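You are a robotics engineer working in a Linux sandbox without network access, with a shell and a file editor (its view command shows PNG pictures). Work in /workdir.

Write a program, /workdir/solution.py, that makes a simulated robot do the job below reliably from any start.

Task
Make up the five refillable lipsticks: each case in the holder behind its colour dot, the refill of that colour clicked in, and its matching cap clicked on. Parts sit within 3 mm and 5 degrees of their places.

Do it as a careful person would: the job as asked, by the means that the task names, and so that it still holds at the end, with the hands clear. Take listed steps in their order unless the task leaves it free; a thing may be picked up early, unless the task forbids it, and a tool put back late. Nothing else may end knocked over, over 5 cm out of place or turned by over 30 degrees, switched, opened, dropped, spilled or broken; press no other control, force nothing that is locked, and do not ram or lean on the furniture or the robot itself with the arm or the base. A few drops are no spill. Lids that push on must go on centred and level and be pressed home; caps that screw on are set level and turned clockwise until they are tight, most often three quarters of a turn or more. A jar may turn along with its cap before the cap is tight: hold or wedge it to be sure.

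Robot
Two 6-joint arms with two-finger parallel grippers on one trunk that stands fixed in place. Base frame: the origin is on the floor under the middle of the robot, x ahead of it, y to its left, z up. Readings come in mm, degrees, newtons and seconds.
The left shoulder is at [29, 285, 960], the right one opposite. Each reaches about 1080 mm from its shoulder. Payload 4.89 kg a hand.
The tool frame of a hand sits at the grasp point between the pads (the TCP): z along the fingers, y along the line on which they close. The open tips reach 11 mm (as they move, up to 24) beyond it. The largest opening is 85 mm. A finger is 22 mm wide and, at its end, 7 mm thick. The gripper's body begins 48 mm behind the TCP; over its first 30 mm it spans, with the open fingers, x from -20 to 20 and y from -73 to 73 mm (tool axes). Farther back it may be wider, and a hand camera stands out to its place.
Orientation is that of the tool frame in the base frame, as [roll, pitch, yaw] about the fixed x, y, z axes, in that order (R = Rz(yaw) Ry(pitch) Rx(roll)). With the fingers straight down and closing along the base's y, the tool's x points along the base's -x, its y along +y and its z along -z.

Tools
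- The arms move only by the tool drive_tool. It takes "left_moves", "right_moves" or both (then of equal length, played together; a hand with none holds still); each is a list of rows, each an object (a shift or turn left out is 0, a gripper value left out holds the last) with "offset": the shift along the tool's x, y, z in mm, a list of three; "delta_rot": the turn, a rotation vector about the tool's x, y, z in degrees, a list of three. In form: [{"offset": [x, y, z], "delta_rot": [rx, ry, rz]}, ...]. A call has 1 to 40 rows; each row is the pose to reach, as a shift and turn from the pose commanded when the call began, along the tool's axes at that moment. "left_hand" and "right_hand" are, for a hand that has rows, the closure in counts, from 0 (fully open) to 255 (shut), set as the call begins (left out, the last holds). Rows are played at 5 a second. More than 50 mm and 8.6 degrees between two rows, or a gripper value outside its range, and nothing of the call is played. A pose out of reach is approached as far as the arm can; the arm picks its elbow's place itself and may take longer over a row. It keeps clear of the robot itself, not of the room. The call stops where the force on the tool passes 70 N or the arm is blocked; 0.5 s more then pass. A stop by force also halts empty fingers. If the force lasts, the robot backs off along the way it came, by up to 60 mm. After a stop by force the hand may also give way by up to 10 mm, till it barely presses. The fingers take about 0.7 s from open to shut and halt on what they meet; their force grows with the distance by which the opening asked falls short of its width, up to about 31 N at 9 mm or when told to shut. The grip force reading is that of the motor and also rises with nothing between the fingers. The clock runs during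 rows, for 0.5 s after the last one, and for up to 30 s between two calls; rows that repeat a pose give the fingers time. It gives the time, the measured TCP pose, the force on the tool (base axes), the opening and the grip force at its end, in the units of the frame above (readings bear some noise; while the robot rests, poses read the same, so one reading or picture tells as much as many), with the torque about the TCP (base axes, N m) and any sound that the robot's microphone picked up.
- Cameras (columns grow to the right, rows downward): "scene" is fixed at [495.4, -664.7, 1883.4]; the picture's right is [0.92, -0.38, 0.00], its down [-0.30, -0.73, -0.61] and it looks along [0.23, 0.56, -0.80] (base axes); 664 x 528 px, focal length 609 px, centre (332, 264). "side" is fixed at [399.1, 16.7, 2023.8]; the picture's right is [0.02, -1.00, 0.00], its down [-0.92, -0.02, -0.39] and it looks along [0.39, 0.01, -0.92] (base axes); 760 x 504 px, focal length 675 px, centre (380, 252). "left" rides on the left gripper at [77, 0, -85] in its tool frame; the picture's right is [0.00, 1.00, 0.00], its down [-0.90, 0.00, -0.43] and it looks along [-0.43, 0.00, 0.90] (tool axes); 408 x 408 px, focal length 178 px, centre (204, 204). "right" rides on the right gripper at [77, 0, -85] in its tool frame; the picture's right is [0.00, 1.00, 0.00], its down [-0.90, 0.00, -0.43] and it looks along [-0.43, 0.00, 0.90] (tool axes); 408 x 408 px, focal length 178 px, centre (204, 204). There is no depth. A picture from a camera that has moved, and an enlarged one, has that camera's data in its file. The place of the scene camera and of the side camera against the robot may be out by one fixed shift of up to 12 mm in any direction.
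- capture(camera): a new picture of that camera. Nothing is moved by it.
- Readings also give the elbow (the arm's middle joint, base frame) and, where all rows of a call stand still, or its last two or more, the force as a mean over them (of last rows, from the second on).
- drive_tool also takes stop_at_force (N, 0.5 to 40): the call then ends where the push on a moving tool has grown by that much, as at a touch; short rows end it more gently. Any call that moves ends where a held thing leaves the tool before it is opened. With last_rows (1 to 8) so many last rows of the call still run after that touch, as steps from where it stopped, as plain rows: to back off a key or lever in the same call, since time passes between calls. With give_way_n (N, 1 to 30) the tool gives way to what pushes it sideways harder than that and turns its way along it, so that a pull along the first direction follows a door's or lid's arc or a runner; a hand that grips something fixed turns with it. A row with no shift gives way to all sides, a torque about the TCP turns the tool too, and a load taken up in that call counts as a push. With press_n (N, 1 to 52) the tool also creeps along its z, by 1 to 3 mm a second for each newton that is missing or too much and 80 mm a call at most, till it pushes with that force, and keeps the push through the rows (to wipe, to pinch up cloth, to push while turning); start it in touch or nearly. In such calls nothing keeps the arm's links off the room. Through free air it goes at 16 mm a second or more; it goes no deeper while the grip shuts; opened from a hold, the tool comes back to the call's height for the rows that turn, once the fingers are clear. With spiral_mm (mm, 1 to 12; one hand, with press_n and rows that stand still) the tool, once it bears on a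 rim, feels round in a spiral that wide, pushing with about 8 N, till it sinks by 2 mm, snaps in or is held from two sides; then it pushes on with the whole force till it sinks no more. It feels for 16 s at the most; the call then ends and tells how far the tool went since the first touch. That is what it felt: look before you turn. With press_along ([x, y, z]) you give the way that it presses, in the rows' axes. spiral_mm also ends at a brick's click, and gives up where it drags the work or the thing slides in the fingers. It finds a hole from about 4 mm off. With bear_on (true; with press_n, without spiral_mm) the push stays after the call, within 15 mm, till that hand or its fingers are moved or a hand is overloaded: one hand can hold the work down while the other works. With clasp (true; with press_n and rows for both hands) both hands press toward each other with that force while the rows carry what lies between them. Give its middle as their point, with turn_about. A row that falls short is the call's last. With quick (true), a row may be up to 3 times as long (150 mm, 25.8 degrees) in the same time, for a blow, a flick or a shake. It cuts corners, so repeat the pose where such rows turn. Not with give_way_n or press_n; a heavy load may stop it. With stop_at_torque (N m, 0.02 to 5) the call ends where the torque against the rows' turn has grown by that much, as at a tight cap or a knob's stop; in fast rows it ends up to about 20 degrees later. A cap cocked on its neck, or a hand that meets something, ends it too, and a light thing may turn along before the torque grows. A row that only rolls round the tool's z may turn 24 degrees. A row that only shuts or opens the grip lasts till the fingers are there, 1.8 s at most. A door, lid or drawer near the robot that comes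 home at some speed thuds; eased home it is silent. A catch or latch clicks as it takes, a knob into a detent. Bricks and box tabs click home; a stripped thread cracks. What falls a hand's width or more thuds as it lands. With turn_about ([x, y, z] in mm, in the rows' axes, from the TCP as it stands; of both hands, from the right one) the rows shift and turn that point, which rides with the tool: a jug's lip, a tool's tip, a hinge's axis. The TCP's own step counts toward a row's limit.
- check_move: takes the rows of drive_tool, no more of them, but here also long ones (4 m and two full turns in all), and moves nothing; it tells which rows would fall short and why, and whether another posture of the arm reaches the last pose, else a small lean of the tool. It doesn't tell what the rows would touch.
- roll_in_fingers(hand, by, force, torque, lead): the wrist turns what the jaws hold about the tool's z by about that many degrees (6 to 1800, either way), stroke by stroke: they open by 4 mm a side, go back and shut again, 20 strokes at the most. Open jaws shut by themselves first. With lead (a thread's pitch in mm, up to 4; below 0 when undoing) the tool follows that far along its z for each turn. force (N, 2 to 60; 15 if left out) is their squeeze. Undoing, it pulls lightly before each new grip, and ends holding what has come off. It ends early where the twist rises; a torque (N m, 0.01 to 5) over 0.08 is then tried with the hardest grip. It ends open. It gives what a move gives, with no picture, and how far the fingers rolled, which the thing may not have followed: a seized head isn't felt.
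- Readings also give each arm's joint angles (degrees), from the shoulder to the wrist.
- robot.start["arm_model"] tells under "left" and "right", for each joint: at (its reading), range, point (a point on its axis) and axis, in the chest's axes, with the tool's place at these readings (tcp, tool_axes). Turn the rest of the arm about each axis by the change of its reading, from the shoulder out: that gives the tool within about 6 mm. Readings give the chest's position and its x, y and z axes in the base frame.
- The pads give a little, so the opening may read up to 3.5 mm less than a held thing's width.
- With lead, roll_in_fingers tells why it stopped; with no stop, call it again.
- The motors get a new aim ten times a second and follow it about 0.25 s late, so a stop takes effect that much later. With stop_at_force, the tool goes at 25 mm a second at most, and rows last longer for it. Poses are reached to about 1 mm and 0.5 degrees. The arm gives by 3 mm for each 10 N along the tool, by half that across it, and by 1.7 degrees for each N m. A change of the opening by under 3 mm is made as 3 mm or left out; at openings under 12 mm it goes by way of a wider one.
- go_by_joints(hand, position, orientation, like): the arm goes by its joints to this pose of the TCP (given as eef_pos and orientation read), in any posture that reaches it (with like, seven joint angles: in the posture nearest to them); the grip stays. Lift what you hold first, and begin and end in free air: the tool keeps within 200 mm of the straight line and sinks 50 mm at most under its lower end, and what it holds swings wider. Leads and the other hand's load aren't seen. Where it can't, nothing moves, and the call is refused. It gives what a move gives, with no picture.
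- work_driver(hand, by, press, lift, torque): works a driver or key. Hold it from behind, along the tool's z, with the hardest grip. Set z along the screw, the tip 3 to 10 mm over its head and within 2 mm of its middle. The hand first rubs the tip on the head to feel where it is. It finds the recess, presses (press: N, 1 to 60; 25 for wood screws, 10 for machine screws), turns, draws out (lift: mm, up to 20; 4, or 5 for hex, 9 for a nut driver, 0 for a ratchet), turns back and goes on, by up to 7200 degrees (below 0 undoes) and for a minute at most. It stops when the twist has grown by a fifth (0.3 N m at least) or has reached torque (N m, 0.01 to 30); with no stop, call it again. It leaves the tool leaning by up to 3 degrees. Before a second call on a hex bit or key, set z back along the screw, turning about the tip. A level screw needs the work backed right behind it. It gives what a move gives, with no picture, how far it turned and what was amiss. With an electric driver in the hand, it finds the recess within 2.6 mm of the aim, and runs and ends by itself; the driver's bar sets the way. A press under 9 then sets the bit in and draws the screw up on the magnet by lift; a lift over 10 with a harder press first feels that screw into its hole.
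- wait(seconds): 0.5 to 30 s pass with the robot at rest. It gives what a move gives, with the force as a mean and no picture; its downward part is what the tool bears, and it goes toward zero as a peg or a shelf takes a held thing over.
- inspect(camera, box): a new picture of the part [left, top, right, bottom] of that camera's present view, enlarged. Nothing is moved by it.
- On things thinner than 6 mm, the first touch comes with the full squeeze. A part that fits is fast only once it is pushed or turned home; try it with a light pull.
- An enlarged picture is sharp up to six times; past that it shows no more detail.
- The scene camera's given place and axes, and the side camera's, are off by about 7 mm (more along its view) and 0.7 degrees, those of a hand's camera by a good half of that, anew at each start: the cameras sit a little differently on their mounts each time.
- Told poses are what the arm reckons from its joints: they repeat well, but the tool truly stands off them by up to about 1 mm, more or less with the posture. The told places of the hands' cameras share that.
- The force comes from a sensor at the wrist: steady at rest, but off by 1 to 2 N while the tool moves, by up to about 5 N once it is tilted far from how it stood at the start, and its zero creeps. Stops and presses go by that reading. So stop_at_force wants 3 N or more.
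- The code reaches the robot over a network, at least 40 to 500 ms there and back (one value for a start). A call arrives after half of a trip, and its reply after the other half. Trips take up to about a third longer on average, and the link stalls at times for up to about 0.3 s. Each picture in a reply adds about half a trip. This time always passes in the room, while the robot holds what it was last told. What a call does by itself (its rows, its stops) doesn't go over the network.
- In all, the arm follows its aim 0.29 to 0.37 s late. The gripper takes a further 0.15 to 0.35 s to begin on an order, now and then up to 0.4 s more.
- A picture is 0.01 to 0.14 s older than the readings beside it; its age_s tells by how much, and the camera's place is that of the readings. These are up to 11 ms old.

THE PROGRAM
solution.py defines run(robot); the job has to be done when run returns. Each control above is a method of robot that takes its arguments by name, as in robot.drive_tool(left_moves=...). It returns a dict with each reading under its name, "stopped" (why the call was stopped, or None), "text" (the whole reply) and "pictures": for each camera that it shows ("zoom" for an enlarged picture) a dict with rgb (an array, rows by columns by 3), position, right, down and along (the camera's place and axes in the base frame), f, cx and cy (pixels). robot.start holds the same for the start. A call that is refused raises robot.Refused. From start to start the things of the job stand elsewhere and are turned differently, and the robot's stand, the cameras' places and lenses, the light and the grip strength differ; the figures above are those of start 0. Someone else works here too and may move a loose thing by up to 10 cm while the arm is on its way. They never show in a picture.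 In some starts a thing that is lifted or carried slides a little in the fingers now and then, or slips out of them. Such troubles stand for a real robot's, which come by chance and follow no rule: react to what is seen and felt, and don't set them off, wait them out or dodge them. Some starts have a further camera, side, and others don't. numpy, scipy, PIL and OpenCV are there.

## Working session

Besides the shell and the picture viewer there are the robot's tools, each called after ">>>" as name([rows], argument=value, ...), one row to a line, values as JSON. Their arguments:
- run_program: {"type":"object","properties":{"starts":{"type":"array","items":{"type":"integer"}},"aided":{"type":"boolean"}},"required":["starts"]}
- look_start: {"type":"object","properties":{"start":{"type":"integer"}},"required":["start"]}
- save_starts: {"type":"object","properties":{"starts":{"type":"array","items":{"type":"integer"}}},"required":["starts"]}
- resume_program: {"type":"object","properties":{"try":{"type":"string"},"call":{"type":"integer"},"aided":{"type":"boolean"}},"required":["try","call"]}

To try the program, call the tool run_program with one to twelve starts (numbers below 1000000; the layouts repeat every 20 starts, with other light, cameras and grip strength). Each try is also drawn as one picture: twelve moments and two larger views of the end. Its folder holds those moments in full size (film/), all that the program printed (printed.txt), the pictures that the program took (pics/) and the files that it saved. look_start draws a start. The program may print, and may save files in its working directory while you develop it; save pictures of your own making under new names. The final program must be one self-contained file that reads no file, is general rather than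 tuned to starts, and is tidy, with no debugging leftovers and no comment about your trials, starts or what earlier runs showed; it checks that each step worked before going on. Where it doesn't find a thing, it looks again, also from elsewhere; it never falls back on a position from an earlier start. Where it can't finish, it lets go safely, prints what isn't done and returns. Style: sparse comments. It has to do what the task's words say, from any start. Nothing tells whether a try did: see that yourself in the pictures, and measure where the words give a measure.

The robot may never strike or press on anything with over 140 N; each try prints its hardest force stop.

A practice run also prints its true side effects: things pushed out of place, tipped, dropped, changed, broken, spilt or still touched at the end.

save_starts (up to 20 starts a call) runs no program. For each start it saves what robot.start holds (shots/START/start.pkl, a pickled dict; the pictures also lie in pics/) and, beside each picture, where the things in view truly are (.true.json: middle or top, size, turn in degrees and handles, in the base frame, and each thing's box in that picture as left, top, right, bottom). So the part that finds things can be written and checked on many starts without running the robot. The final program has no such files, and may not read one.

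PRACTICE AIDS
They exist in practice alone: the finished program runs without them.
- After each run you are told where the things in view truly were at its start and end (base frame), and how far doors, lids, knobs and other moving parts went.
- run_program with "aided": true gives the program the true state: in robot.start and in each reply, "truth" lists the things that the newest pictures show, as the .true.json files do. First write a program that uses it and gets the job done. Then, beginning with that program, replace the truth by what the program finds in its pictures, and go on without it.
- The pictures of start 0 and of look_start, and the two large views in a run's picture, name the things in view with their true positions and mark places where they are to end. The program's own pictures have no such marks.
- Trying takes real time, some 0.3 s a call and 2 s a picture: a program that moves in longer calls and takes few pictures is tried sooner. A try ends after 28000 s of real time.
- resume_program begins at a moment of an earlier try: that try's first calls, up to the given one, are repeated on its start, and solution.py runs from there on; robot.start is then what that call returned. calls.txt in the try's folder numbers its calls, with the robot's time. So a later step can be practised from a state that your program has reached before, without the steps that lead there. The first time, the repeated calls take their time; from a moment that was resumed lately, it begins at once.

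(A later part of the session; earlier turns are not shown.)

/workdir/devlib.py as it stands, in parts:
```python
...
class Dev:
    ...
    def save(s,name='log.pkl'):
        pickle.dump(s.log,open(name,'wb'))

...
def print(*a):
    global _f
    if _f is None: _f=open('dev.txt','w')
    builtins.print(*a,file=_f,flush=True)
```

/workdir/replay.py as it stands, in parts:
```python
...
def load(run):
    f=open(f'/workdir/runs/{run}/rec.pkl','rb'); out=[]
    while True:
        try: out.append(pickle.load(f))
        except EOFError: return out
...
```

View /workdir/v/b.png

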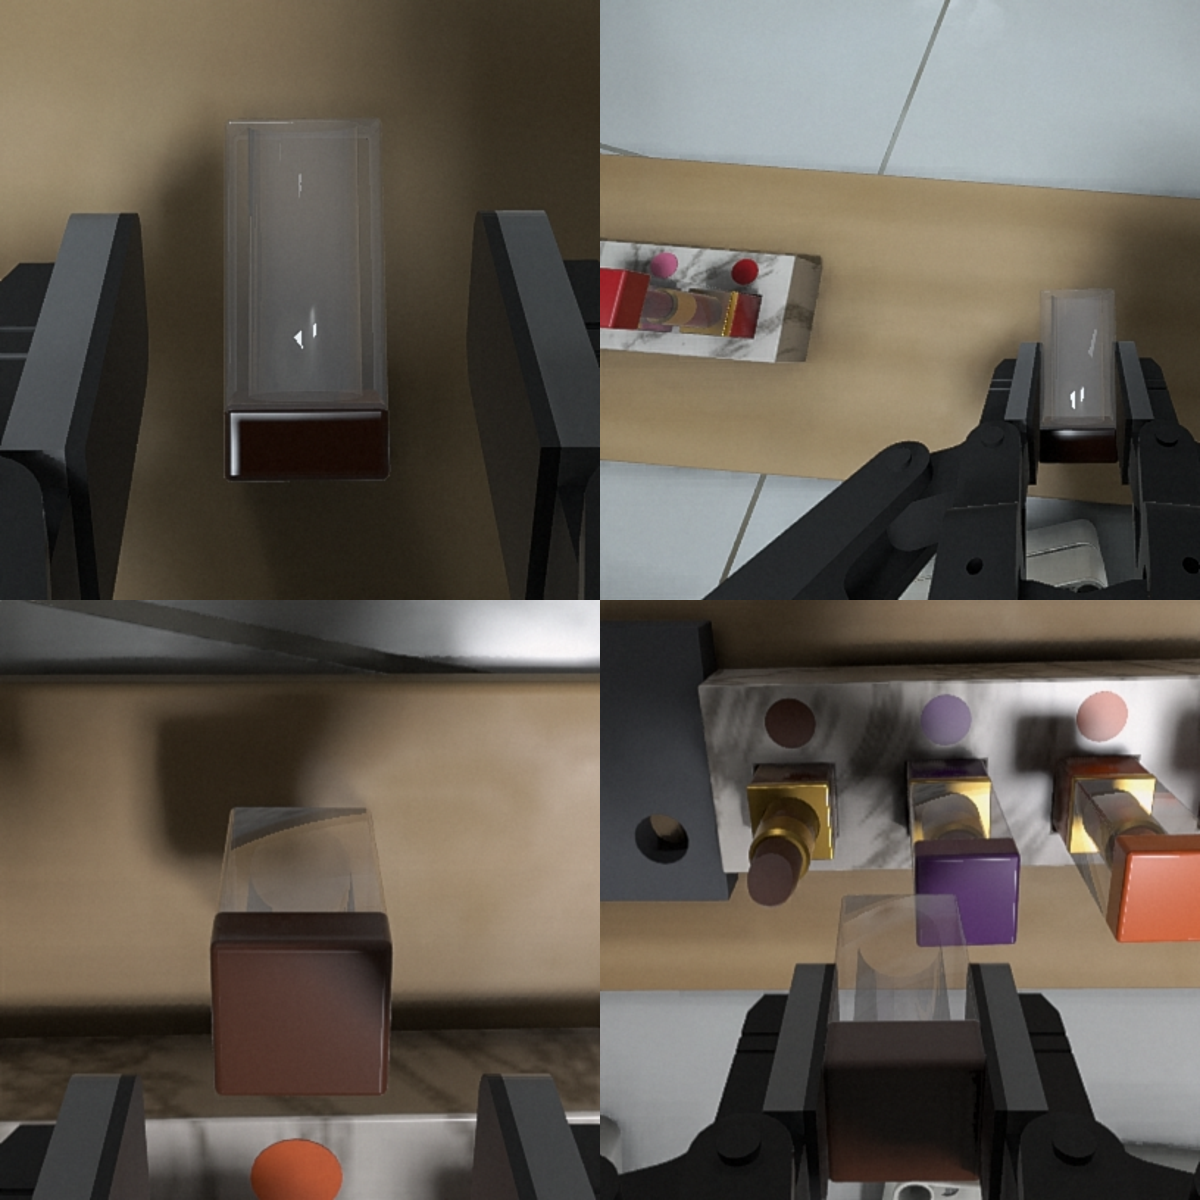

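```bash
cd /workdir; python3 - <<'E'
import json,glob,numpy as np,os
r='runs/023_start1008'
calls=[l.split() for l in open(r+'/calls.txt')]
ins=[c for c in calls if len(c)>3 and c[3] in('inspect','capture')]
pics=sorted(glob.glob(r+'/pics/*_zoom.json'))
print(len(ins),len(pics),len(calls), calls[:3], len(glob.glob(r+'/pics/*.json')))
for c,p in list(zip(ins[::-1],pics[::-1]))[:16][::-1]:
    d=json.load(open(p)); print(c,os.path.basename(p),np.round(d['position']),np.round(d['along'],2),np.round(d['right'],2))
E
tail -45 runs/023_start1008/calls.txt | tr '\n' ';'; cat src/d_arm.py
```

```text
73 73 286 [['1', '4.7', 's', 'drive_tool'], ['2', '6.7', 's', 'drive_tool'], ['3', '9.8', 's', 'drive_tool']] 77
['221', '449.2', 's', 'inspect'] 260_zoom.json [720. 156. 957.] [ 0.43 -0.02 -0.9 ] [0.04 1.   0.  ]
['227', '463.0', 's', 'inspect'] 267_zoom.json [ 686.  -61. 1015.] [ 0.43  0.   -0.9 ] [0. 1. 0.]
['233', '476.6', 's', 'inspect'] 273_zoom.json [687. -60. 992.] [ 0.43 -0.   -0.9 ] [0. 1. 0.]
['235', '480.2', 's', 'inspect'] 276_zoom.json [720. 324. 959.] [ 0.42 -0.05 -0.9 ] [0.14 0.99 0.01]
['241', '495.7', 's', 'inspect'] 282_zoom.json [ 686. -107. 1013.] [ 0.43  0.   -0.9 ] [0.01 1.   0.01]
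['247', '507.6', 's', 'inspect'] 289_zoom.json [ 686. -106. 1002.] [ 0.43 -0.   -0.9 ] [0. 1. 0.]
['249', '511.2', 's', 'inspect'] 291_zoom.json [775. 221. 968.] [-0.17 -0.01 -0.99] [-0.07  1.   -0.  ]
['255', '522.8', 's', 'inspect'] 297_zoom.json [ 773.  220. 1019.] [-0.16 -0.01 -0.99] [-0.08  1.    0.  ]
['262', '538.8', 's', 'inspect'] 305_zoom.json [615. -90. 955.] [ 0.43  0.   -0.9 ] [0. 1. 0.]
['268', '552.0', 's', 'inspect'] 311_zoom.json [ 684. -153. 1013.] [ 0.43  0.01 -0.9 ] [0.   1.   0.01]
['270', '554.5', 's', 'inspect'] 313_zoom.json [ 569.  -58. 1034.] [ 0.77 -0.   -0.64] [0. 1. 0.]
['272', '557.5', 's', 'inspect'] 315_zoom.json [ 581. -179. 1065.] [ 0.63  0.44 -0.64] [-0.58  0.82 -0.  ]
['274', '560.6', 's', 'inspect'] 317_zoom.json [ 683. -185. 1012.] [ 0.43  0.01 -0.9 ] [-0.02  1.   -0.  ]
['280', '574.4', 's', 'inspect'] 324_zoom.json [ 684. -185.  992.] [ 0.43  0.01 -0.9 ] [-0.02  1.    0.  ]
['282', '576.6', 's', 'inspect'] 326_zoom.json [ 566.  -89. 1034.] [ 0.77 -0.   -0.64] [0. 1. 0.]
['284', '578.4', 's', 'inspect'] 328_zoom.json [616. -90. 994.] [ 0.77  0.   -0.64] [-0.  1.  0.]
242 497.2 s drive_tool;243 501.4 s drive_tool;244 504.5 s drive_tool;245 506.0 s drive_tool;246 507.4 s drive_tool;247 507.6 s inspect;248 511.0 s drive_tool;249 511.2 s inspect;250 512.5 s drive_tool;251 518.0 s drive_tool;252 519.7 s drive_tool;253 520.9 s drive_tool;254 522.6 s drive_tool;255 522.8 s inspect;256 526.6 s drive_tool;257 528.9 s drive_tool;258 530.4 s drive_tool;259 531.9 s drive_tool;260 535.5 s drive_tool;261 538.6 s drive_tool;262 538.8 s inspect;263 540.1 s drive_tool;264 545.6 s drive_tool;265 547.3 s drive_tool;266 548.5 s drive_tool;267 551.9 s drive_tool;268 552.0 s inspect;269 554.4 s drive_tool;270 554.5 s inspect;271 557.3 s drive_tool;272 557.5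 s inspect;273 560.5 s drive_tool;274 560.6 s inspect;275 562.1 s drive_tool;276 568.4 s drive_tool;277 570.3 s drive_tool;278 572.8 s drive_tool;279 574.2 s drive_tool;280 574.4 s inspect;281 576.4 s drive_tool;282 576.6 s inspect;283 578.3 s drive_tool;284 578.4 s inspect;285 580.6 s drive_tool;286 583.7 s drive_tool;

# Moving

DOWN = np.diag([-1., 1, -1, 1])
SHUT, OPEN = 0, 85
TIP = 24  # how far the nearly shut fingers reach beyond the TCP


def upright_tool(yaw=0, lean=0):
    """Fingers down, the camera on the robot's side at yaw 0; a lean lifts the fingers away from that side."""
    return turn(z=yaw) @ turn(y=-lean) @ DOWN


def lean_of(tool):
    return tilt_of(tool @ DOWN)


def gripper_boxes(gap):
    """Boxes (low corner, high corner) in the tool frame; the first four are the slim ends of the fingers."""
    inner, tip = gap / 2, TIP + .3 - 13.3 * (gap / OPEN) ** 3
    boxes = []
    for half, near, far, top, end in ((11, 0, 7.5, -38, 0), (7.5, 7.5, 14, -40, -7), (15, -1, 31, -56, -39)):
        for side in (1, -1):
            ys = sorted([side * (inner + near), side * (inner + far)])
            boxes.append(((-half, ys[0], tip + top), (half, ys[1], tip + end)))
    wide = 64 + gap / 7
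    return boxes + [((-20, -wide, -100), (20, wide, -48)), ((-16, -wide + 12, -48), (16, wide - 12, tip - 56)),
                    ((-38, -38, -240), (38, 38, -100)), ((-56, -20, -124), (-30, 20, -80))]


@cache
def gripper_solids(gap):
    return [Solid.prism(square((b[0] - a[0]) / 2, (b[1] - a[1]) / 2, (a[0] + b[0]) / 2, (a[1] + b[1]) / 2), a[2], b[2])
            for k, (a, b) in enumerate(gripper_boxes(gap)) if k != 7]


@cache
def gripper_points(gap):
    clouds = []
    for k, (low, high) in enumerate(gripper_boxes(gap) + [((60, -22, -120), (102, 22, -76))]):
        step = 5.5 if k < 4 else 14
        cloud = grid(*(np.linspace(a, b, int(np.ceil(abs(b - a) / step)) + 1) for a, b in zip(low, high)))
        clouds.append(cloud[((cloud == low) | (cloud == high)).any(1)])
    return np.vstack(clouds)


class Arm:
    def __init__(self, robot, side):
        self.robot, self.side = robot, side
        start = robot.start
        model = start['arm_model'][side]
        chest = pose(np.transpose(start['chest axes']), start['chest position'])
        self.used = np.ptp(model['range'], axis=1) > 0
        self.home, self.limits = np.array(model['at'])[self.used], np.array(model['range'])[self.used]
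        self.points = place(chest, model['point'])[self.used]
        self.axes = unit(np.array(model['axis'])[self.used] @ chest[:3, :3].T)
        self.rest = chest @ pose(np.transpose(model['tool_axes']), model['tcp'])
        self.base = self.points[0]
        self.offset = np.eye(4)  # from this arm's own reckoning to the frame that both arms share
        self.heard = ''
        self.load = self.hold = None  # the part in the fingers and its pose in the tool frame
        self.read(start)
        self.picture = start['pictures'].get(side) or robot.capture(camera=side)['pictures'][side]
        self.mount = inv(self.tool) @ told_camera(self.picture)
        self.fix, self.cast = np.eye(4), grey_balance(self.picture['rgb'])
        self.parking = shift(self.base[0] + 420, self.base[1], self.base[2] + 80) @ DOWN

    def read(self, reply):
        rotation = Rotation.from_euler('xyz', reply[self.side + '_orientation'], degrees=True).as_matrix()
        self.reckoned = pose(rotation, reply[self.side + '_eef_pos'])
        self.gap = reply[self.side + '_finger_gap']
        self.joints = np.array(reply[self.side + '_joint angles'])[self.used]

    @property
    def tool(self):
        return self.offset @ self.reckoned

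    def forward(self, joints):
        T, points, axes = np.eye(4), [], []
        for point, axis, angle in zip(self.points, self.axes, np.radians(joints - self.home)):
            points.append(place(T, point))
            axes.append(T[:3, :3] @ axis)
            rotation = cv2.Rodrigues(axis * angle)[0]
            T = T @ pose(rotation, point - rotation @ point)
        return T @ self.rest, np.array(points), np.array(axes)

    def solve(self, tool, floor=-np.inf):
        """Joint angles for the pose, or None if it is near the arm's limits or puts the wrist near the floor."""
        joints = self.home.copy()
        if np.linalg.norm(place(tool, -200 * UP) - self.base) > 1050:
            return None
        for _ in range(25):
            now, points, axes = self.forward(joints)
            error = np.r_[tool[:3, 3] - now[:3, 3], 200 * np.radians(rotvec(tool @ inv(now)))]
            if np.linalg.norm(error) < .5:
                joints[-1] = wrap(joints[-1])
                free = (joints > self.limits[:, 0] + 14).all() and (joints < self.limits[:, 1] - 14).all()
                return joints if free and points[2:, 2].min() > floor + 95 else None
            J = np.c_[np.cross(axes, now[:3, 3] - points), 200 * axes]
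            step = np.degrees(np.linalg.solve(J @ J.T + 25 * np.eye(6), J @ error))
            joints = np.maximum(joints + step * min(1, 30 / np.abs(step).max()), [-360, -360, 8, -360, -360, -360])
        return None

    def line(self, start, end, step=40):
        """Poses along a straight way, with the wrist rolling the way that its joint allows."""
        yaws = [yaw_of(T @ DOWN) for T in (start, end)]
        tilts = [rotvec(T @ DOWN @ turn(z=-yaw)) for T, yaw in zip((start, end), yaws)]
        swing = wrap(yaws[1] - yaws[0])
        if abs(swing) > 15:
            a, b = self.solve(start), self.solve(end)
            if b is not None:
                rough = ((b - (self.joints if a is None else a)) * self.axes[:, 2])[[0, -1]].sum()
                swing = rough + wrap(swing - rough)
        way, tilt = end[:3, 3] - start[:3, 3], tilts[1] - tilts[0]
        count = int(max(np.linalg.norm(way) / step, (abs(swing) + np.linalg.norm(tilt)) / min(8, step / 4))) + 1
        return [shift(*(start[:3, 3] + s * way)) @ turn(*(tilts[0] + s * tilt)) @ turn(z=yaws[0] + s * swing) @ DOWN
                for s in np.arange(1, count + 1) / count]

    def drive(self, poses, gap=None, **options):
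        """Plays the poses; gives the reason if it was stopped."""
        if gap is not None:
            options[self.side + '_hand'] = 255 if gap == SHUT else int(np.clip(3 * (OPEN - gap), 0, 255))
        while poses:
            steps = [inv(self.tool) @ T for T in poses[:40]]
            count = next((k for k, T in enumerate(steps) if np.linalg.norm(rotvec(T)) > 160), len(steps))
            rows = [{'offset': T[:3, 3].round(3).tolist(), 'delta_rot': rotvec(T).round(3).tolist()} for T in steps[:count]]
            try:
                reply = self.robot.drive_tool(**{self.side + '_moves': rows}, **options)
            except self.robot.Refused as refusal:
                raise Retry(f'a move was refused: {refusal}')
            self.read(reply)
            self.heard += str(reply.get('heard', ''))
            if self.load and (self.gap < 6 or 'left the tool' in str(reply['stopped'])):
                part, self.load = self.load, None
                part.lose(self.tool @ self.hold)
                raise Retry(f'the {part} left the fingers')
            if reply['stopped']:
                return reply['stopped']
            poses = poses[count:]
        return None

    def go(self, *targets, step=40, **options):
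        poses, last = [], self.tool
        for target in targets:
            poses += self.line(last, target, step) + [target]
            last = target
        return self.drive(poses, **options)

    def grip(self, gap):
        self.drive([self.tool], gap)

    def rise(self, height):
        if stopped := self.go(shift(z=height) @ self.tool):
            raise Retry(stopped)

    def lower(self, goal, force=5):
        """Goes gently to the goal or to a touch; gives how far above the goal it ended."""
        self.go(goal, step=2, stop_at_force=force)
        return (self.tool - goal)[2, 3]

    def press(self, force, rows=3, way=0 * UP, **options):
        """Presses straight down, and drags the tool that way meanwhile."""
        poses = [shift(*s * way) @ self.tool for s in np.minimum(np.arange(1, rows + 1) / (rows - 1), 1)]
        self.drive(poses, press_n=force, press_along=(self.tool[:3, :3].T @ -UP).tolist(), **options)

    def view_pose(self, target, yaw, lean, slant, distance):
        """A pose that sees the target from that distance, slant degrees off the tool's z."""
        tool = upright_tool(yaw, lean)
        spot = (self.mount @ self.fix)[:3, 3] + place(turn(y=-slant), distance * UP)
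        return shift(*(target - place(tool, spot))) @ tool

    def look(self, points):
        """A picture enlarged to the points."""
        whole = View(self.picture, self.cast)
        whole.camera = self.tool @ self.mount @ self.fix
        pixels = np.clip(whole.project(np.asarray(points, float))[0], 0, whole.size)
        side = int(np.clip(np.ptp(pixels, axis=0).max(), whole.size.min() / 6, whole.size.min()))
        left, top = np.clip((pixels.min(0) + pixels.max(0) - side) / 2, 0, whole.size - side).astype(int).tolist()
        if side > .9 * whole.size.min():
            picture = self.robot.capture(camera=self.side)['pictures'][self.side]
        else:
            picture = self.robot.inspect(camera=self.side, box=[left, top, left + side, top + side])['pictures']['zoom']
        view = View(picture, self.cast)
        view.camera = self.offset @ view.told @ self.fix
        view.tool = self.offset @ view.told @ inv(self.mount)
        view.fingers = view.depth = view.render([solid.at(view.tool) for solid in gripper_solids(round(self.gap))])
        return view
```

```bash
cd /workdir; cat > solution.py <<'E'
def run(robot):
    print(robot.start['text'])
    print('stopped:', robot.start['stopped'])
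    print(list(robot.start))
E
```

```text
(no output)
```

>>> resume_program(try="023_start1008", call=254)

```text
start 1008: the program ran to its end; ended at 523 s after 0 calls; force stops 0; side effects: lip cap brown is still touched; picture: runs/024_start1008/film.png
truly, at the start (base frame, mm): red lipstick case middle [717.0, 207.0, 786.0], turned -102.0 degrees; pink lipstick case middle [717.0, 99.0, 786.0], turned -95.0 degrees; orange lipstick case middle [717.0, 315.0, 786.0], turned -88.0 degrees; purple lipstick case middle [717.0, 153.0, 786.0], turned -81.0 degrees; brown lipstick case middle [717.0, 261.0, 786.0], turned -74.0 degrees; red lipstick refill middle [735.0, -373.0, 801.0], turned -90.0 degrees; pink lipstick refill middle [779.0, -229.0, 801.0], turned -90.0 degrees; orange lipstick refill middle [779.0, -421.0, 801.0], turned -90.0 degrees; purple lipstick refill middle [779.0, -325.0, 801.0], turned -90.0 degrees; brown lipstick refill middle [735.0, -277.0, 801.0], turned -90.0 degrees; red lipstick cap middle [797.0, 99.0, 794.0], turned -80.0 degrees; pink lipstick cap middle [797.0, 261.0, 794.0], turned -86.0 degrees; orange lipstick cap middle [797.0, 153.0, 794.0], turned -92.0 degrees; purple lipstick cap middle [797.0, 315.0, 794.0], turned -98.0 degrees; brown lipstick cap middle [777.0, 221.0, 780.0], turned -169.0 degrees; side hook middle [924.0, 175.0, 815.0], turned 108.0 degrees
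truly, at the end (base frame, mm): red lipstick case middle [763.0, 32.0, 798.0], turned -90.0 degrees; pink lipstick case middle [763.0, -14.0, 798.0], turned -90.0 degrees; orange lipstick case middle [763.0, -60.0, 798.0], turned -90.0 degrees; purple lipstick case middle [762.0, -106.0, 798.0], turned -90.0 degrees; brown lipstick case middle [763.0, -152.0, 798.0], turned -90.0 degrees; red lipstick refill middle [763.0, 32.0, 826.0], turned -90.0 degrees; pink lipstick refill middle [763.0, -14.0, 826.0], turned -90.0 degrees; orange lipstick refill middle [763.0, -60.0, 826.0], turned -90.0 degrees; purple lipstick refill middle [762.0, -106.0, 826.0], turned -90.0 degrees; brown lipstick refill middle [763.0, -152.0, 826.0], turned -90.0 degrees; red lipstick cap middle [763.0, 32.0, 841.0], turned -90.0 degrees; pink lipstick cap middle [763.0, -14.0, 841.0], turned -90.0 degrees; orange lipstick cap middle [763.0, -60.0, 841.0], turned -90.0 degrees; purple lipstick cap middle [762.0, -106.0, 841.0], turned -90.0 degrees; brown lipstick cap middle [776.0, 221.0, 887.0], turned 152.0 degrees; side hook middle [924.0, 175.0, 815.0], turned 108.0 degrees
t: 522.6
left_eef_pos: [787.2, 221.9, 905.0]
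left_orientation: [179.8, -34.7, -175.0]
left_contact_force: [0.4, 1.0, -0.6]
left_moment: [-0.06, 0.06, 0.05]
left_finger_gap: 22.9
left_grasp_force: 40.8
left_joint angles: [3.5, 74.3, 0.0, 3.1, 43.0, 85.4, 7.0]
left_elbow: [468.0, 387.9, 1075.0]
left hand out of reach, approached as far as the arm can: row 4 (row 4: joint 3 at its end (1 is at the shoulder); short by 9.0 mm and 0.0 degrees)
right_eef_pos: [480.0, -419.3, 1040.7]
right_orientation: [-179.8, 0.0, 180.0]
right_contact_force: [0.5, 0.3, -0.4]
right_moment: [-0.05, 0.07, -0.02]
right_finger_gap: 28.4
right_grasp_force: 0.1
right_joint angles: [-18.4, -11.2, 0.0, 115.1, 104.0, 90.2, -18.3]
right_elbow: [-16.0, -387.0, 1376.8]
left joints allow a turn about the tool's z of: [180.0, -160.0]
chest position: [-0.0, 0.1, 960.1]
chest axes: [[1.0, 0.0, 0.0001], [0.0, 1.0, 0.0], [-0.0001, 0.0, 1.0]]
stopped: None
['stopped', 'text', 't', 'left_eef_pos', 'left_orientation', 'left_contact_force', 'left_moment', 'left_finger_gap', 'left_grasp_force', 'left_joint angles', 'left_elbow', 'left hand out of reach, approached as far as the arm can', 'right_eef_pos', 'right_orientation', 'right_contact_force', 'right_moment', 'right_finger_gap', 'right_grasp_force', 'right_joint angles', 'right_elbow', "left joints allow a turn about the tool's z of", 'chest position', 'chest axes', 'pictures', 'arm_model']
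```

```bash
cd /workdir; cp v/sol023.py solution.py; cat runs/023_start1003/printed.txt; python3 - <<'E'
import json,glob,numpy as np,os
r='runs/023_start1003'
calls=[l.split() for l in open(r+'/calls.txt')]
ins=[c for c in calls if len(c)>3 and c[3] in('inspect',)]
pics=sorted(glob.glob(r+'/pics/*_zoom.json'))
print(len(ins),len(pics),len(calls))
for c,p in list(zip(ins,pics))[18:62]:
    d=json.load(open(p)); print(c[:2],os.path.basename(p),np.round(d['position']),np.round(d['along'],2),np.round(d['right'],2))
E
```

```text
Trouble: the brown case did not go in
All five lipsticks are made up.
80 80 329
['43', '88.1'] 055_zoom.json [664. 139. 992.] [ 0.68  0.35 -0.64] [-0.45  0.89  0.  ]
['45', '90.9'] 058_zoom.json [ 771.  215. 1045.] [ 0.43 -0.06 -0.9 ] [0.14 0.99 0.  ]
['47', '93.8'] 060_zoom.json [694. 316. 993.] [ 0.56 -0.53 -0.64] [ 0.68  0.73 -0.01]
['49', '101.5'] 063_zoom.json [751. 133. 954.] [ 0.09  0.42 -0.9 ] [-0.98  0.22  0.  ]
['55', '115.1'] 071_zoom.json [735.  33. 948.] [ 0.43  0.   -0.9 ] [-0.01  1.   -0.  ]
['61', '124.6'] 078_zoom.json [735.  33. 964.] [ 0.43 -0.   -0.9 ] [ 0.  1. -0.]
['63', '128.2'] 081_zoom.json [758. 164. 954.] [ 0.03 -0.44 -0.9 ] [ 1.    0.09 -0.01]
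['69', '142.1'] 089_zoom.json [735. -13. 948.] [ 0.43 -0.   -0.9 ] [ 0.  1. -0.]
['75', '151.6'] 096_zoom.json [736. -13. 965.] [ 0.43  0.   -0.9 ] [0. 1. 0.]
['77', '154.5'] 098_zoom.json [691. 314. 954.] [ 0.43  0.01 -0.9 ] [-0.02  1.   -0.  ]
['83', '168.6'] 105_zoom.json [736. -59. 950.] [ 0.43 -0.   -0.9 ] [-0.  1. -0.]
['89', '178.1'] 112_zoom.json [736. -59. 964.] [ 0.43 -0.   -0.9 ] [-0.  1. -0.]
['91', '180.9'] 115_zoom.json [659. 174. 940.] [ 0.58 -0.03 -0.81] [0.05 1.   0.  ]
['97', '194.2'] 122_zoom.json [ 719. -105.  933.] [ 0.58  0.   -0.82] [0. 1. 0.]
['103', '203.7'] 128_zoom.json [ 719. -106.  948.] [ 0.58  0.   -0.81] [0. 1. 0.]
['106', '214.0'] 132_zoom.json [665. 225. 921.] [ 0.68  0.22 -0.7 ] [-0.31  0.95 -0.  ]
['112', '229.0'] 139_zoom.json [ 704. -152.  918.] [ 0.71 -0.   -0.7 ] [ 0.  1. -0.]
['114', '230.8'] 141_zoom.json [ 715. -153.  932.] [ 0.6  0.  -0.8] [0. 1. 0.]
['120', '244.9'] 148_zoom.json [ 716. -152.  932.] [ 0.6  0.  -0.8] [-0.  1.  0.]
['126', '258.0'] 155_zoom.json [ 716. -152.  932.] [ 0.6  0.  -0.8] [-0.  1.  0.]
['137', '282.7'] 168_zoom.json [ 638. -267.  998.] [ 0.53  0.56 -0.64] [-0.72  0.69  0.  ]
['139', '285.5'] 170_zoom.json [ 713. -158. 1049.] [ 0.42  0.08 -0.9 ] [-0.18  0.98 -0.  ]
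['141', '288.3'] 172_zoom.json [600. -88. 999.] [ 0.7  -0.31 -0.64] [0.41 0.91 0.  ]
['143', '292.8'] 175_zoom.json [ 666. -148.  951.] [ 0.43 -0.02 -0.9 ] [ 0.04  1.   -0.  ]
['149', '304.3'] 181_zoom.json [ 739. -153.  944.] [ 0.43  0.   -0.9 ] [-0.  1.  0.]
['155', '313.6'] 188_zoom.json [ 740. -153.  960.] [ 0.43 -0.   -0.9 ] [-0.  1. -0.]
['157', '316.1'] 190_zoom.json [ 712. -392.  963.] [ 0.42  0.1  -0.9 ] [-0.23  0.97  0.  ]
['163', '330.4'] 197_zoom.json [740.  13. 978.] [ 0.42  0.1  -0.9 ] [-0.23  0.97  0.  ]
['169', '340.8'] 203_zoom.json [741.  14. 976.] [ 0.42  0.1  -0.9 ] [-0.23  0.97 -0.  ]
['171', '343.8'] 206_zoom.json [ 756. -242.  964.] [ 0.42  0.06 -0.9 ] [-0.15  0.99 -0.  ]
['177', '356.3'] 212_zoom.json [740. -26. 974.] [ 0.42  0.07 -0.9 ] [-0.15  0.99 -0.  ]
['183', '366.7'] 219_zoom.json [740. -26. 976.] [ 0.43  0.06 -0.9 ] [-0.15  0.99 -0.  ]
['185', '370.1'] 221_zoom.json [ 756. -436.  962.] [ 0.42  0.08 -0.9 ] [-0.17  0.99  0.01]
['191', '384.4'] 228_zoom.json [741. -75. 977.] [ 0.42  0.08 -0.9 ] [-0.18  0.98  0.01]
['197', '395.1'] 234_zoom.json [740. -74. 977.] [ 0.42  0.07 -0.9 ] [-0.18  0.98 -0.  ]
['199', '397.6'] 236_zoom.json [ 754. -328.  962.] [ 0.43  0.01 -0.9 ] [-0.02  1.    0.  ]
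['205', '410.5'] 243_zoom.json [ 738. -110.  976.] [ 0.43  0.01 -0.9 ] [-0.02  1.   -0.  ]
['211', '421.1'] 249_zoom.json [ 740. -108.  977.] [ 0.43  0.01 -0.9 ] [-0.02  1.   -0.  ]
['213', '423.1'] 251_zoom.json [ 711. -276.  962.] [ 0.43 -0.01 -0.9 ] [0.02 1.   0.  ]
['219', '434.8'] 258_zoom.json [ 740. -151.  975.] [ 0.43 -0.01 -0.9 ] [0.02 1.   0.  ]
['225', '445.6'] 264_zoom.json [ 740. -151.  977.] [ 0.43 -0.01 -0.9 ] [0.02 1.   0.  ]
['228', '452.4'] 267_zoom.json [772.  87. 958.] [ 0.42  0.07 -0.9 ] [-0.17  0.98 -0.  ]
['234', '464.1'] 274_zoom.json [ 736.   31. 1015.] [ 0.43  0.01 -0.9 ] [-0.01  1.    0.  ]
['240', '477.1'] 281_zoom.json [737.  32. 994.] [ 0.43  0.   -0.9 ] [0. 1. 0.]
```

```bash
cd /workdir; sed -n 104,137p runs/023_start1003/calls.txt | tr '\n' ';'; python3 - <<'E'
from PIL import Image,ImageDraw
ns=(132,139,141,148,155,175)
w=460
o=Image.new('RGB',(3*w,2*w))
for k,n in enumerate(ns):
    i=Image.open(f'/workdir/runs/023_start1003/pics/{n}_zoom.png').convert('RGB').resize((w,w))
    ImageDraw.Draw(i).text((5,5),str(n),fill=(255,255,0))
    o.paste(i,(k%3*w,k//3*w))
o.save('/workdir/v/b.png')
E
```

```text
104 208.6 s drive_tool;105 213.8 s drive_tool;106 214.0 s inspect;107 216.1 s drive_tool;108 221.5 s drive_tool;109 222.8 s drive_tool;110 224.0 s drive_tool;111 228.8 s drive_tool;112 229.0 s inspect;113 230.7 s drive_tool;114 230.8 s inspect;115 232.3 s drive_tool;116 234.5 s drive_tool;117 242.4 s drive_tool;118 243.5 s drive_tool;119 244.7 s drive_tool;120 244.9 s inspect;121 246.3 s drive_tool;122 248.5 s drive_tool;123 255.5 s drive_tool;124 256.6 s drive_tool;125 257.8 s drive_tool;126 258.0 s inspect;127 259.4 s drive_tool;128 261.7 s drive_tool;129 268.7 s drive_tool;130 269.9 s drive_tool;131 271.9 s drive_tool;132 275.7 s drive_tool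;133 277.0 s drive_tool;134 278.4 s drive_tool;135 279.7 s drive_tool;136 282.5 s drive_tool;137 282.7 s inspect;
```

View /workdir/v/b.png

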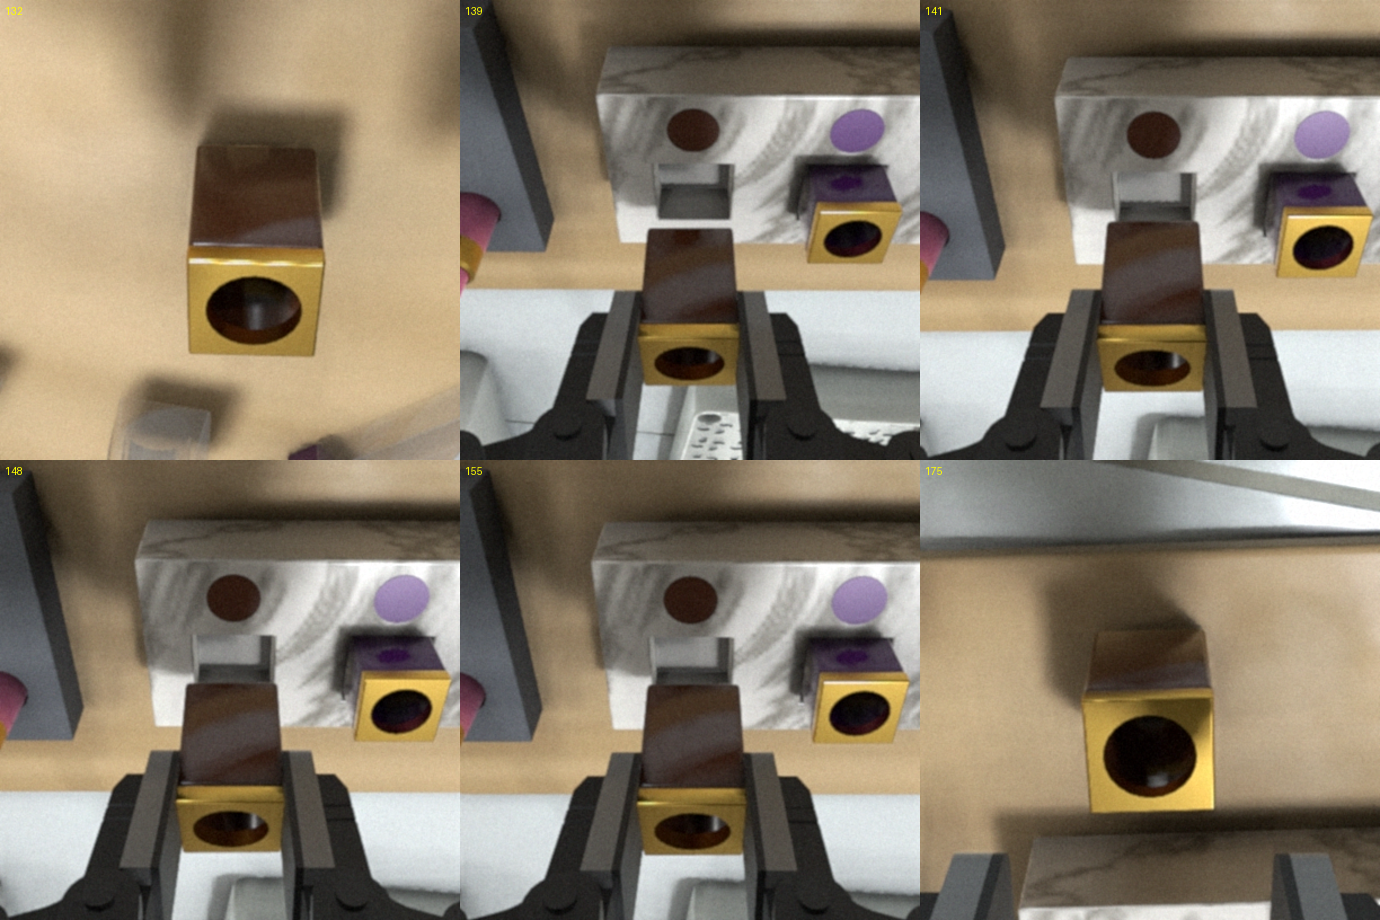

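```bash
cd /workdir; cat > solution.py <<'E'
def run(robot):
    r = robot.start
    print(r['text'][:900])
    for t in robot.inspect(camera='right', box=[100, 100, 300, 300]).get('truth', []) + robot.inspect(camera='left', box=[100, 100, 300, 300]).get('truth', []):
        if 'brown' in str(t) and 'case' in str(t) or 'purple lipstick case' in str(t):
            print(t)
E
```

```text
(no output)
```

>>> resume_program(try="023_start1003", call=115, aided=true)

```text
start 1003: the program ran to its end; ended at 233 s after 2 calls; force stops 0; side effects: lip case brown is still touched; picture: runs/025_start1003/film.png
truly, at the start (base frame, mm): red lipstick case middle [767.0, 207.0, 786.0], turned -102.0 degrees; pink lipstick case middle [764.0, 86.0, 786.0], turned 6.0 degrees; orange lipstick case middle [767.0, 315.0, 786.0], turned -88.0 degrees; purple lipstick case middle [753.0, 168.0, 786.0], turned 86.0 degrees; brown lipstick case middle [767.0, 261.0, 786.0], turned -74.0 degrees; red lipstick refill middle [785.0, -373.0, 801.0], turned -90.0 degrees; pink lipstick refill middle [829.0, -229.0, 801.0], turned -90.0 degrees; orange lipstick refill middle [829.0, -421.0, 801.0], turned -90.0 degrees; purple lipstick refill middle [829.0, -325.0, 801.0], turned -90.0 degrees; brown lipstick refill middle [785.0, -277.0, 801.0], turned -90.0 degrees; red lipstick cap middle [847.0, 99.0, 794.0], turned -80.0 degrees; pink lipstick cap middle [847.0, 261.0, 794.0], turned -86.0 degrees; orange lipstick cap middle [847.0, 153.0, 794.0], turned -92.0 degrees; purple lipstick cap middle [833.0, 320.0, 780.0], turned 150.0 degrees; brown lipstick cap middle [847.0, 207.0, 794.0], turned -104.0 degrees; lipstick kit board middle [807.0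, -60.0, 773.0], turned -90.0 degrees
truly, at the end (base frame, mm): red lipstick case middle [812.0, 32.0, 798.0], turned 180.0 degrees; pink lipstick case middle [812.0, -14.0, 798.0], turned 90.0 degrees; orange lipstick case middle [812.0, -60.0, 798.0], turned -90.0 degrees; purple lipstick case middle [812.0, -106.0, 798.0], turned 90.0 degrees; brown lipstick case middle [810.0, -152.0, 820.0], turned -90.0 degrees; red lipstick refill middle [785.0, -373.0, 801.0], turned -90.0 degrees; pink lipstick refill middle [829.0, -229.0, 801.0], turned -90.0 degrees; orange lipstick refill middle [829.0, -421.0, 801.0], turned -90.0 degrees; purple lipstick refill middle [829.0, -325.0, 801.0], turned -90.0 degrees; brown lipstick refill middle [785.0, -277.0, 801.0], turned -90.0 degrees; red lipstick cap middle [847.0, 99.0, 794.0], turned -80.0 degrees; pink lipstick cap middle [847.0, 261.0, 794.0], turned -86.0 degrees; orange lipstick cap middle [847.0, 153.0, 794.0], turned -92.0 degrees; purple lipstick cap middle [833.0, 320.0, 780.0], turned 132.0 degrees; brown lipstick cap middle [847.0, 207.0, 794.0], turned -104.0 degrees; lipstick kit board middle [807.0, -60.0, 773.0], turned -90.0 degrees
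t: 232.3
left_eef_pos: [478.1, 420.5, 1039.7]
left_orientation: [180.0, 0.0, 179.9]
left_contact_force: [0.1, 0.4, 0.4]
left_moment: [-0.06, 0.01, 0.0]
left_finger_gap: 35.3
left_grasp_force: 0.1
left_joint angles: [-18.8, -11.4, 0.0, 115.4, 103.9, 90.0, -18.9]
left_elbow: [-17.1, 386.0, 1377.1]
right_eef_pos: [806.3, -151.7, 849.1]
right_orientation: [179.7, 11.7, 179.9]
right_contact_force: [-0.7, 0.8, -0.2]
right_moment: [-0.1, -0.08, -0.03]
right_finger_gap: 22.8
right_grasp_force: 33.8
right_joint angles: [10.6, 44.5, 0.0, 75.7, 131.7, 91.9, 10.5]
right_elbow: [351.0, -358.1, 1263.1]
right joints allow a turn about the tool's z of: [160.0, -180.0]
chest position: [-0.1, 0.1, 959.9]
chest axes: [[1.0, 0.0, 0.0], [0.0, 1.0, 0.0], [0.0, 0.0, 1.0]]
{'name': 'purple lipstick case', 'centre': [812.0, -106.0, 798.0], 'size': [23.0, 23.0, 34.0], 'yaw': 90.0, 'tilt': 0, 'foot_top_z': [781.0, 815.0]}
{'name': 'brown lipstick case', 'centre': [810.0, -152.0, 820.0], 'size': [23.0, 23.0, 34.0], 'yaw': -90.0, 'tilt': 8, 'foot_top_z': [802.0, 839.0]}
{'name': 'purple lipstick case', 'centre': [812.0, -106.0, 798.0], 'size': [23.0, 23.0, 34.0], 'yaw': 90.0, 'tilt': 0, 'foot_top_z': [781.0, 815.0]}
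{'name': 'brown lipstick case', 'centre': [810.0, -152.0, 820.0], 'size': [23.0, 23.0, 34.0], 'yaw': -90.0, 'tilt': 8, 'foot_top_z': [802.0, 839.0]}
```

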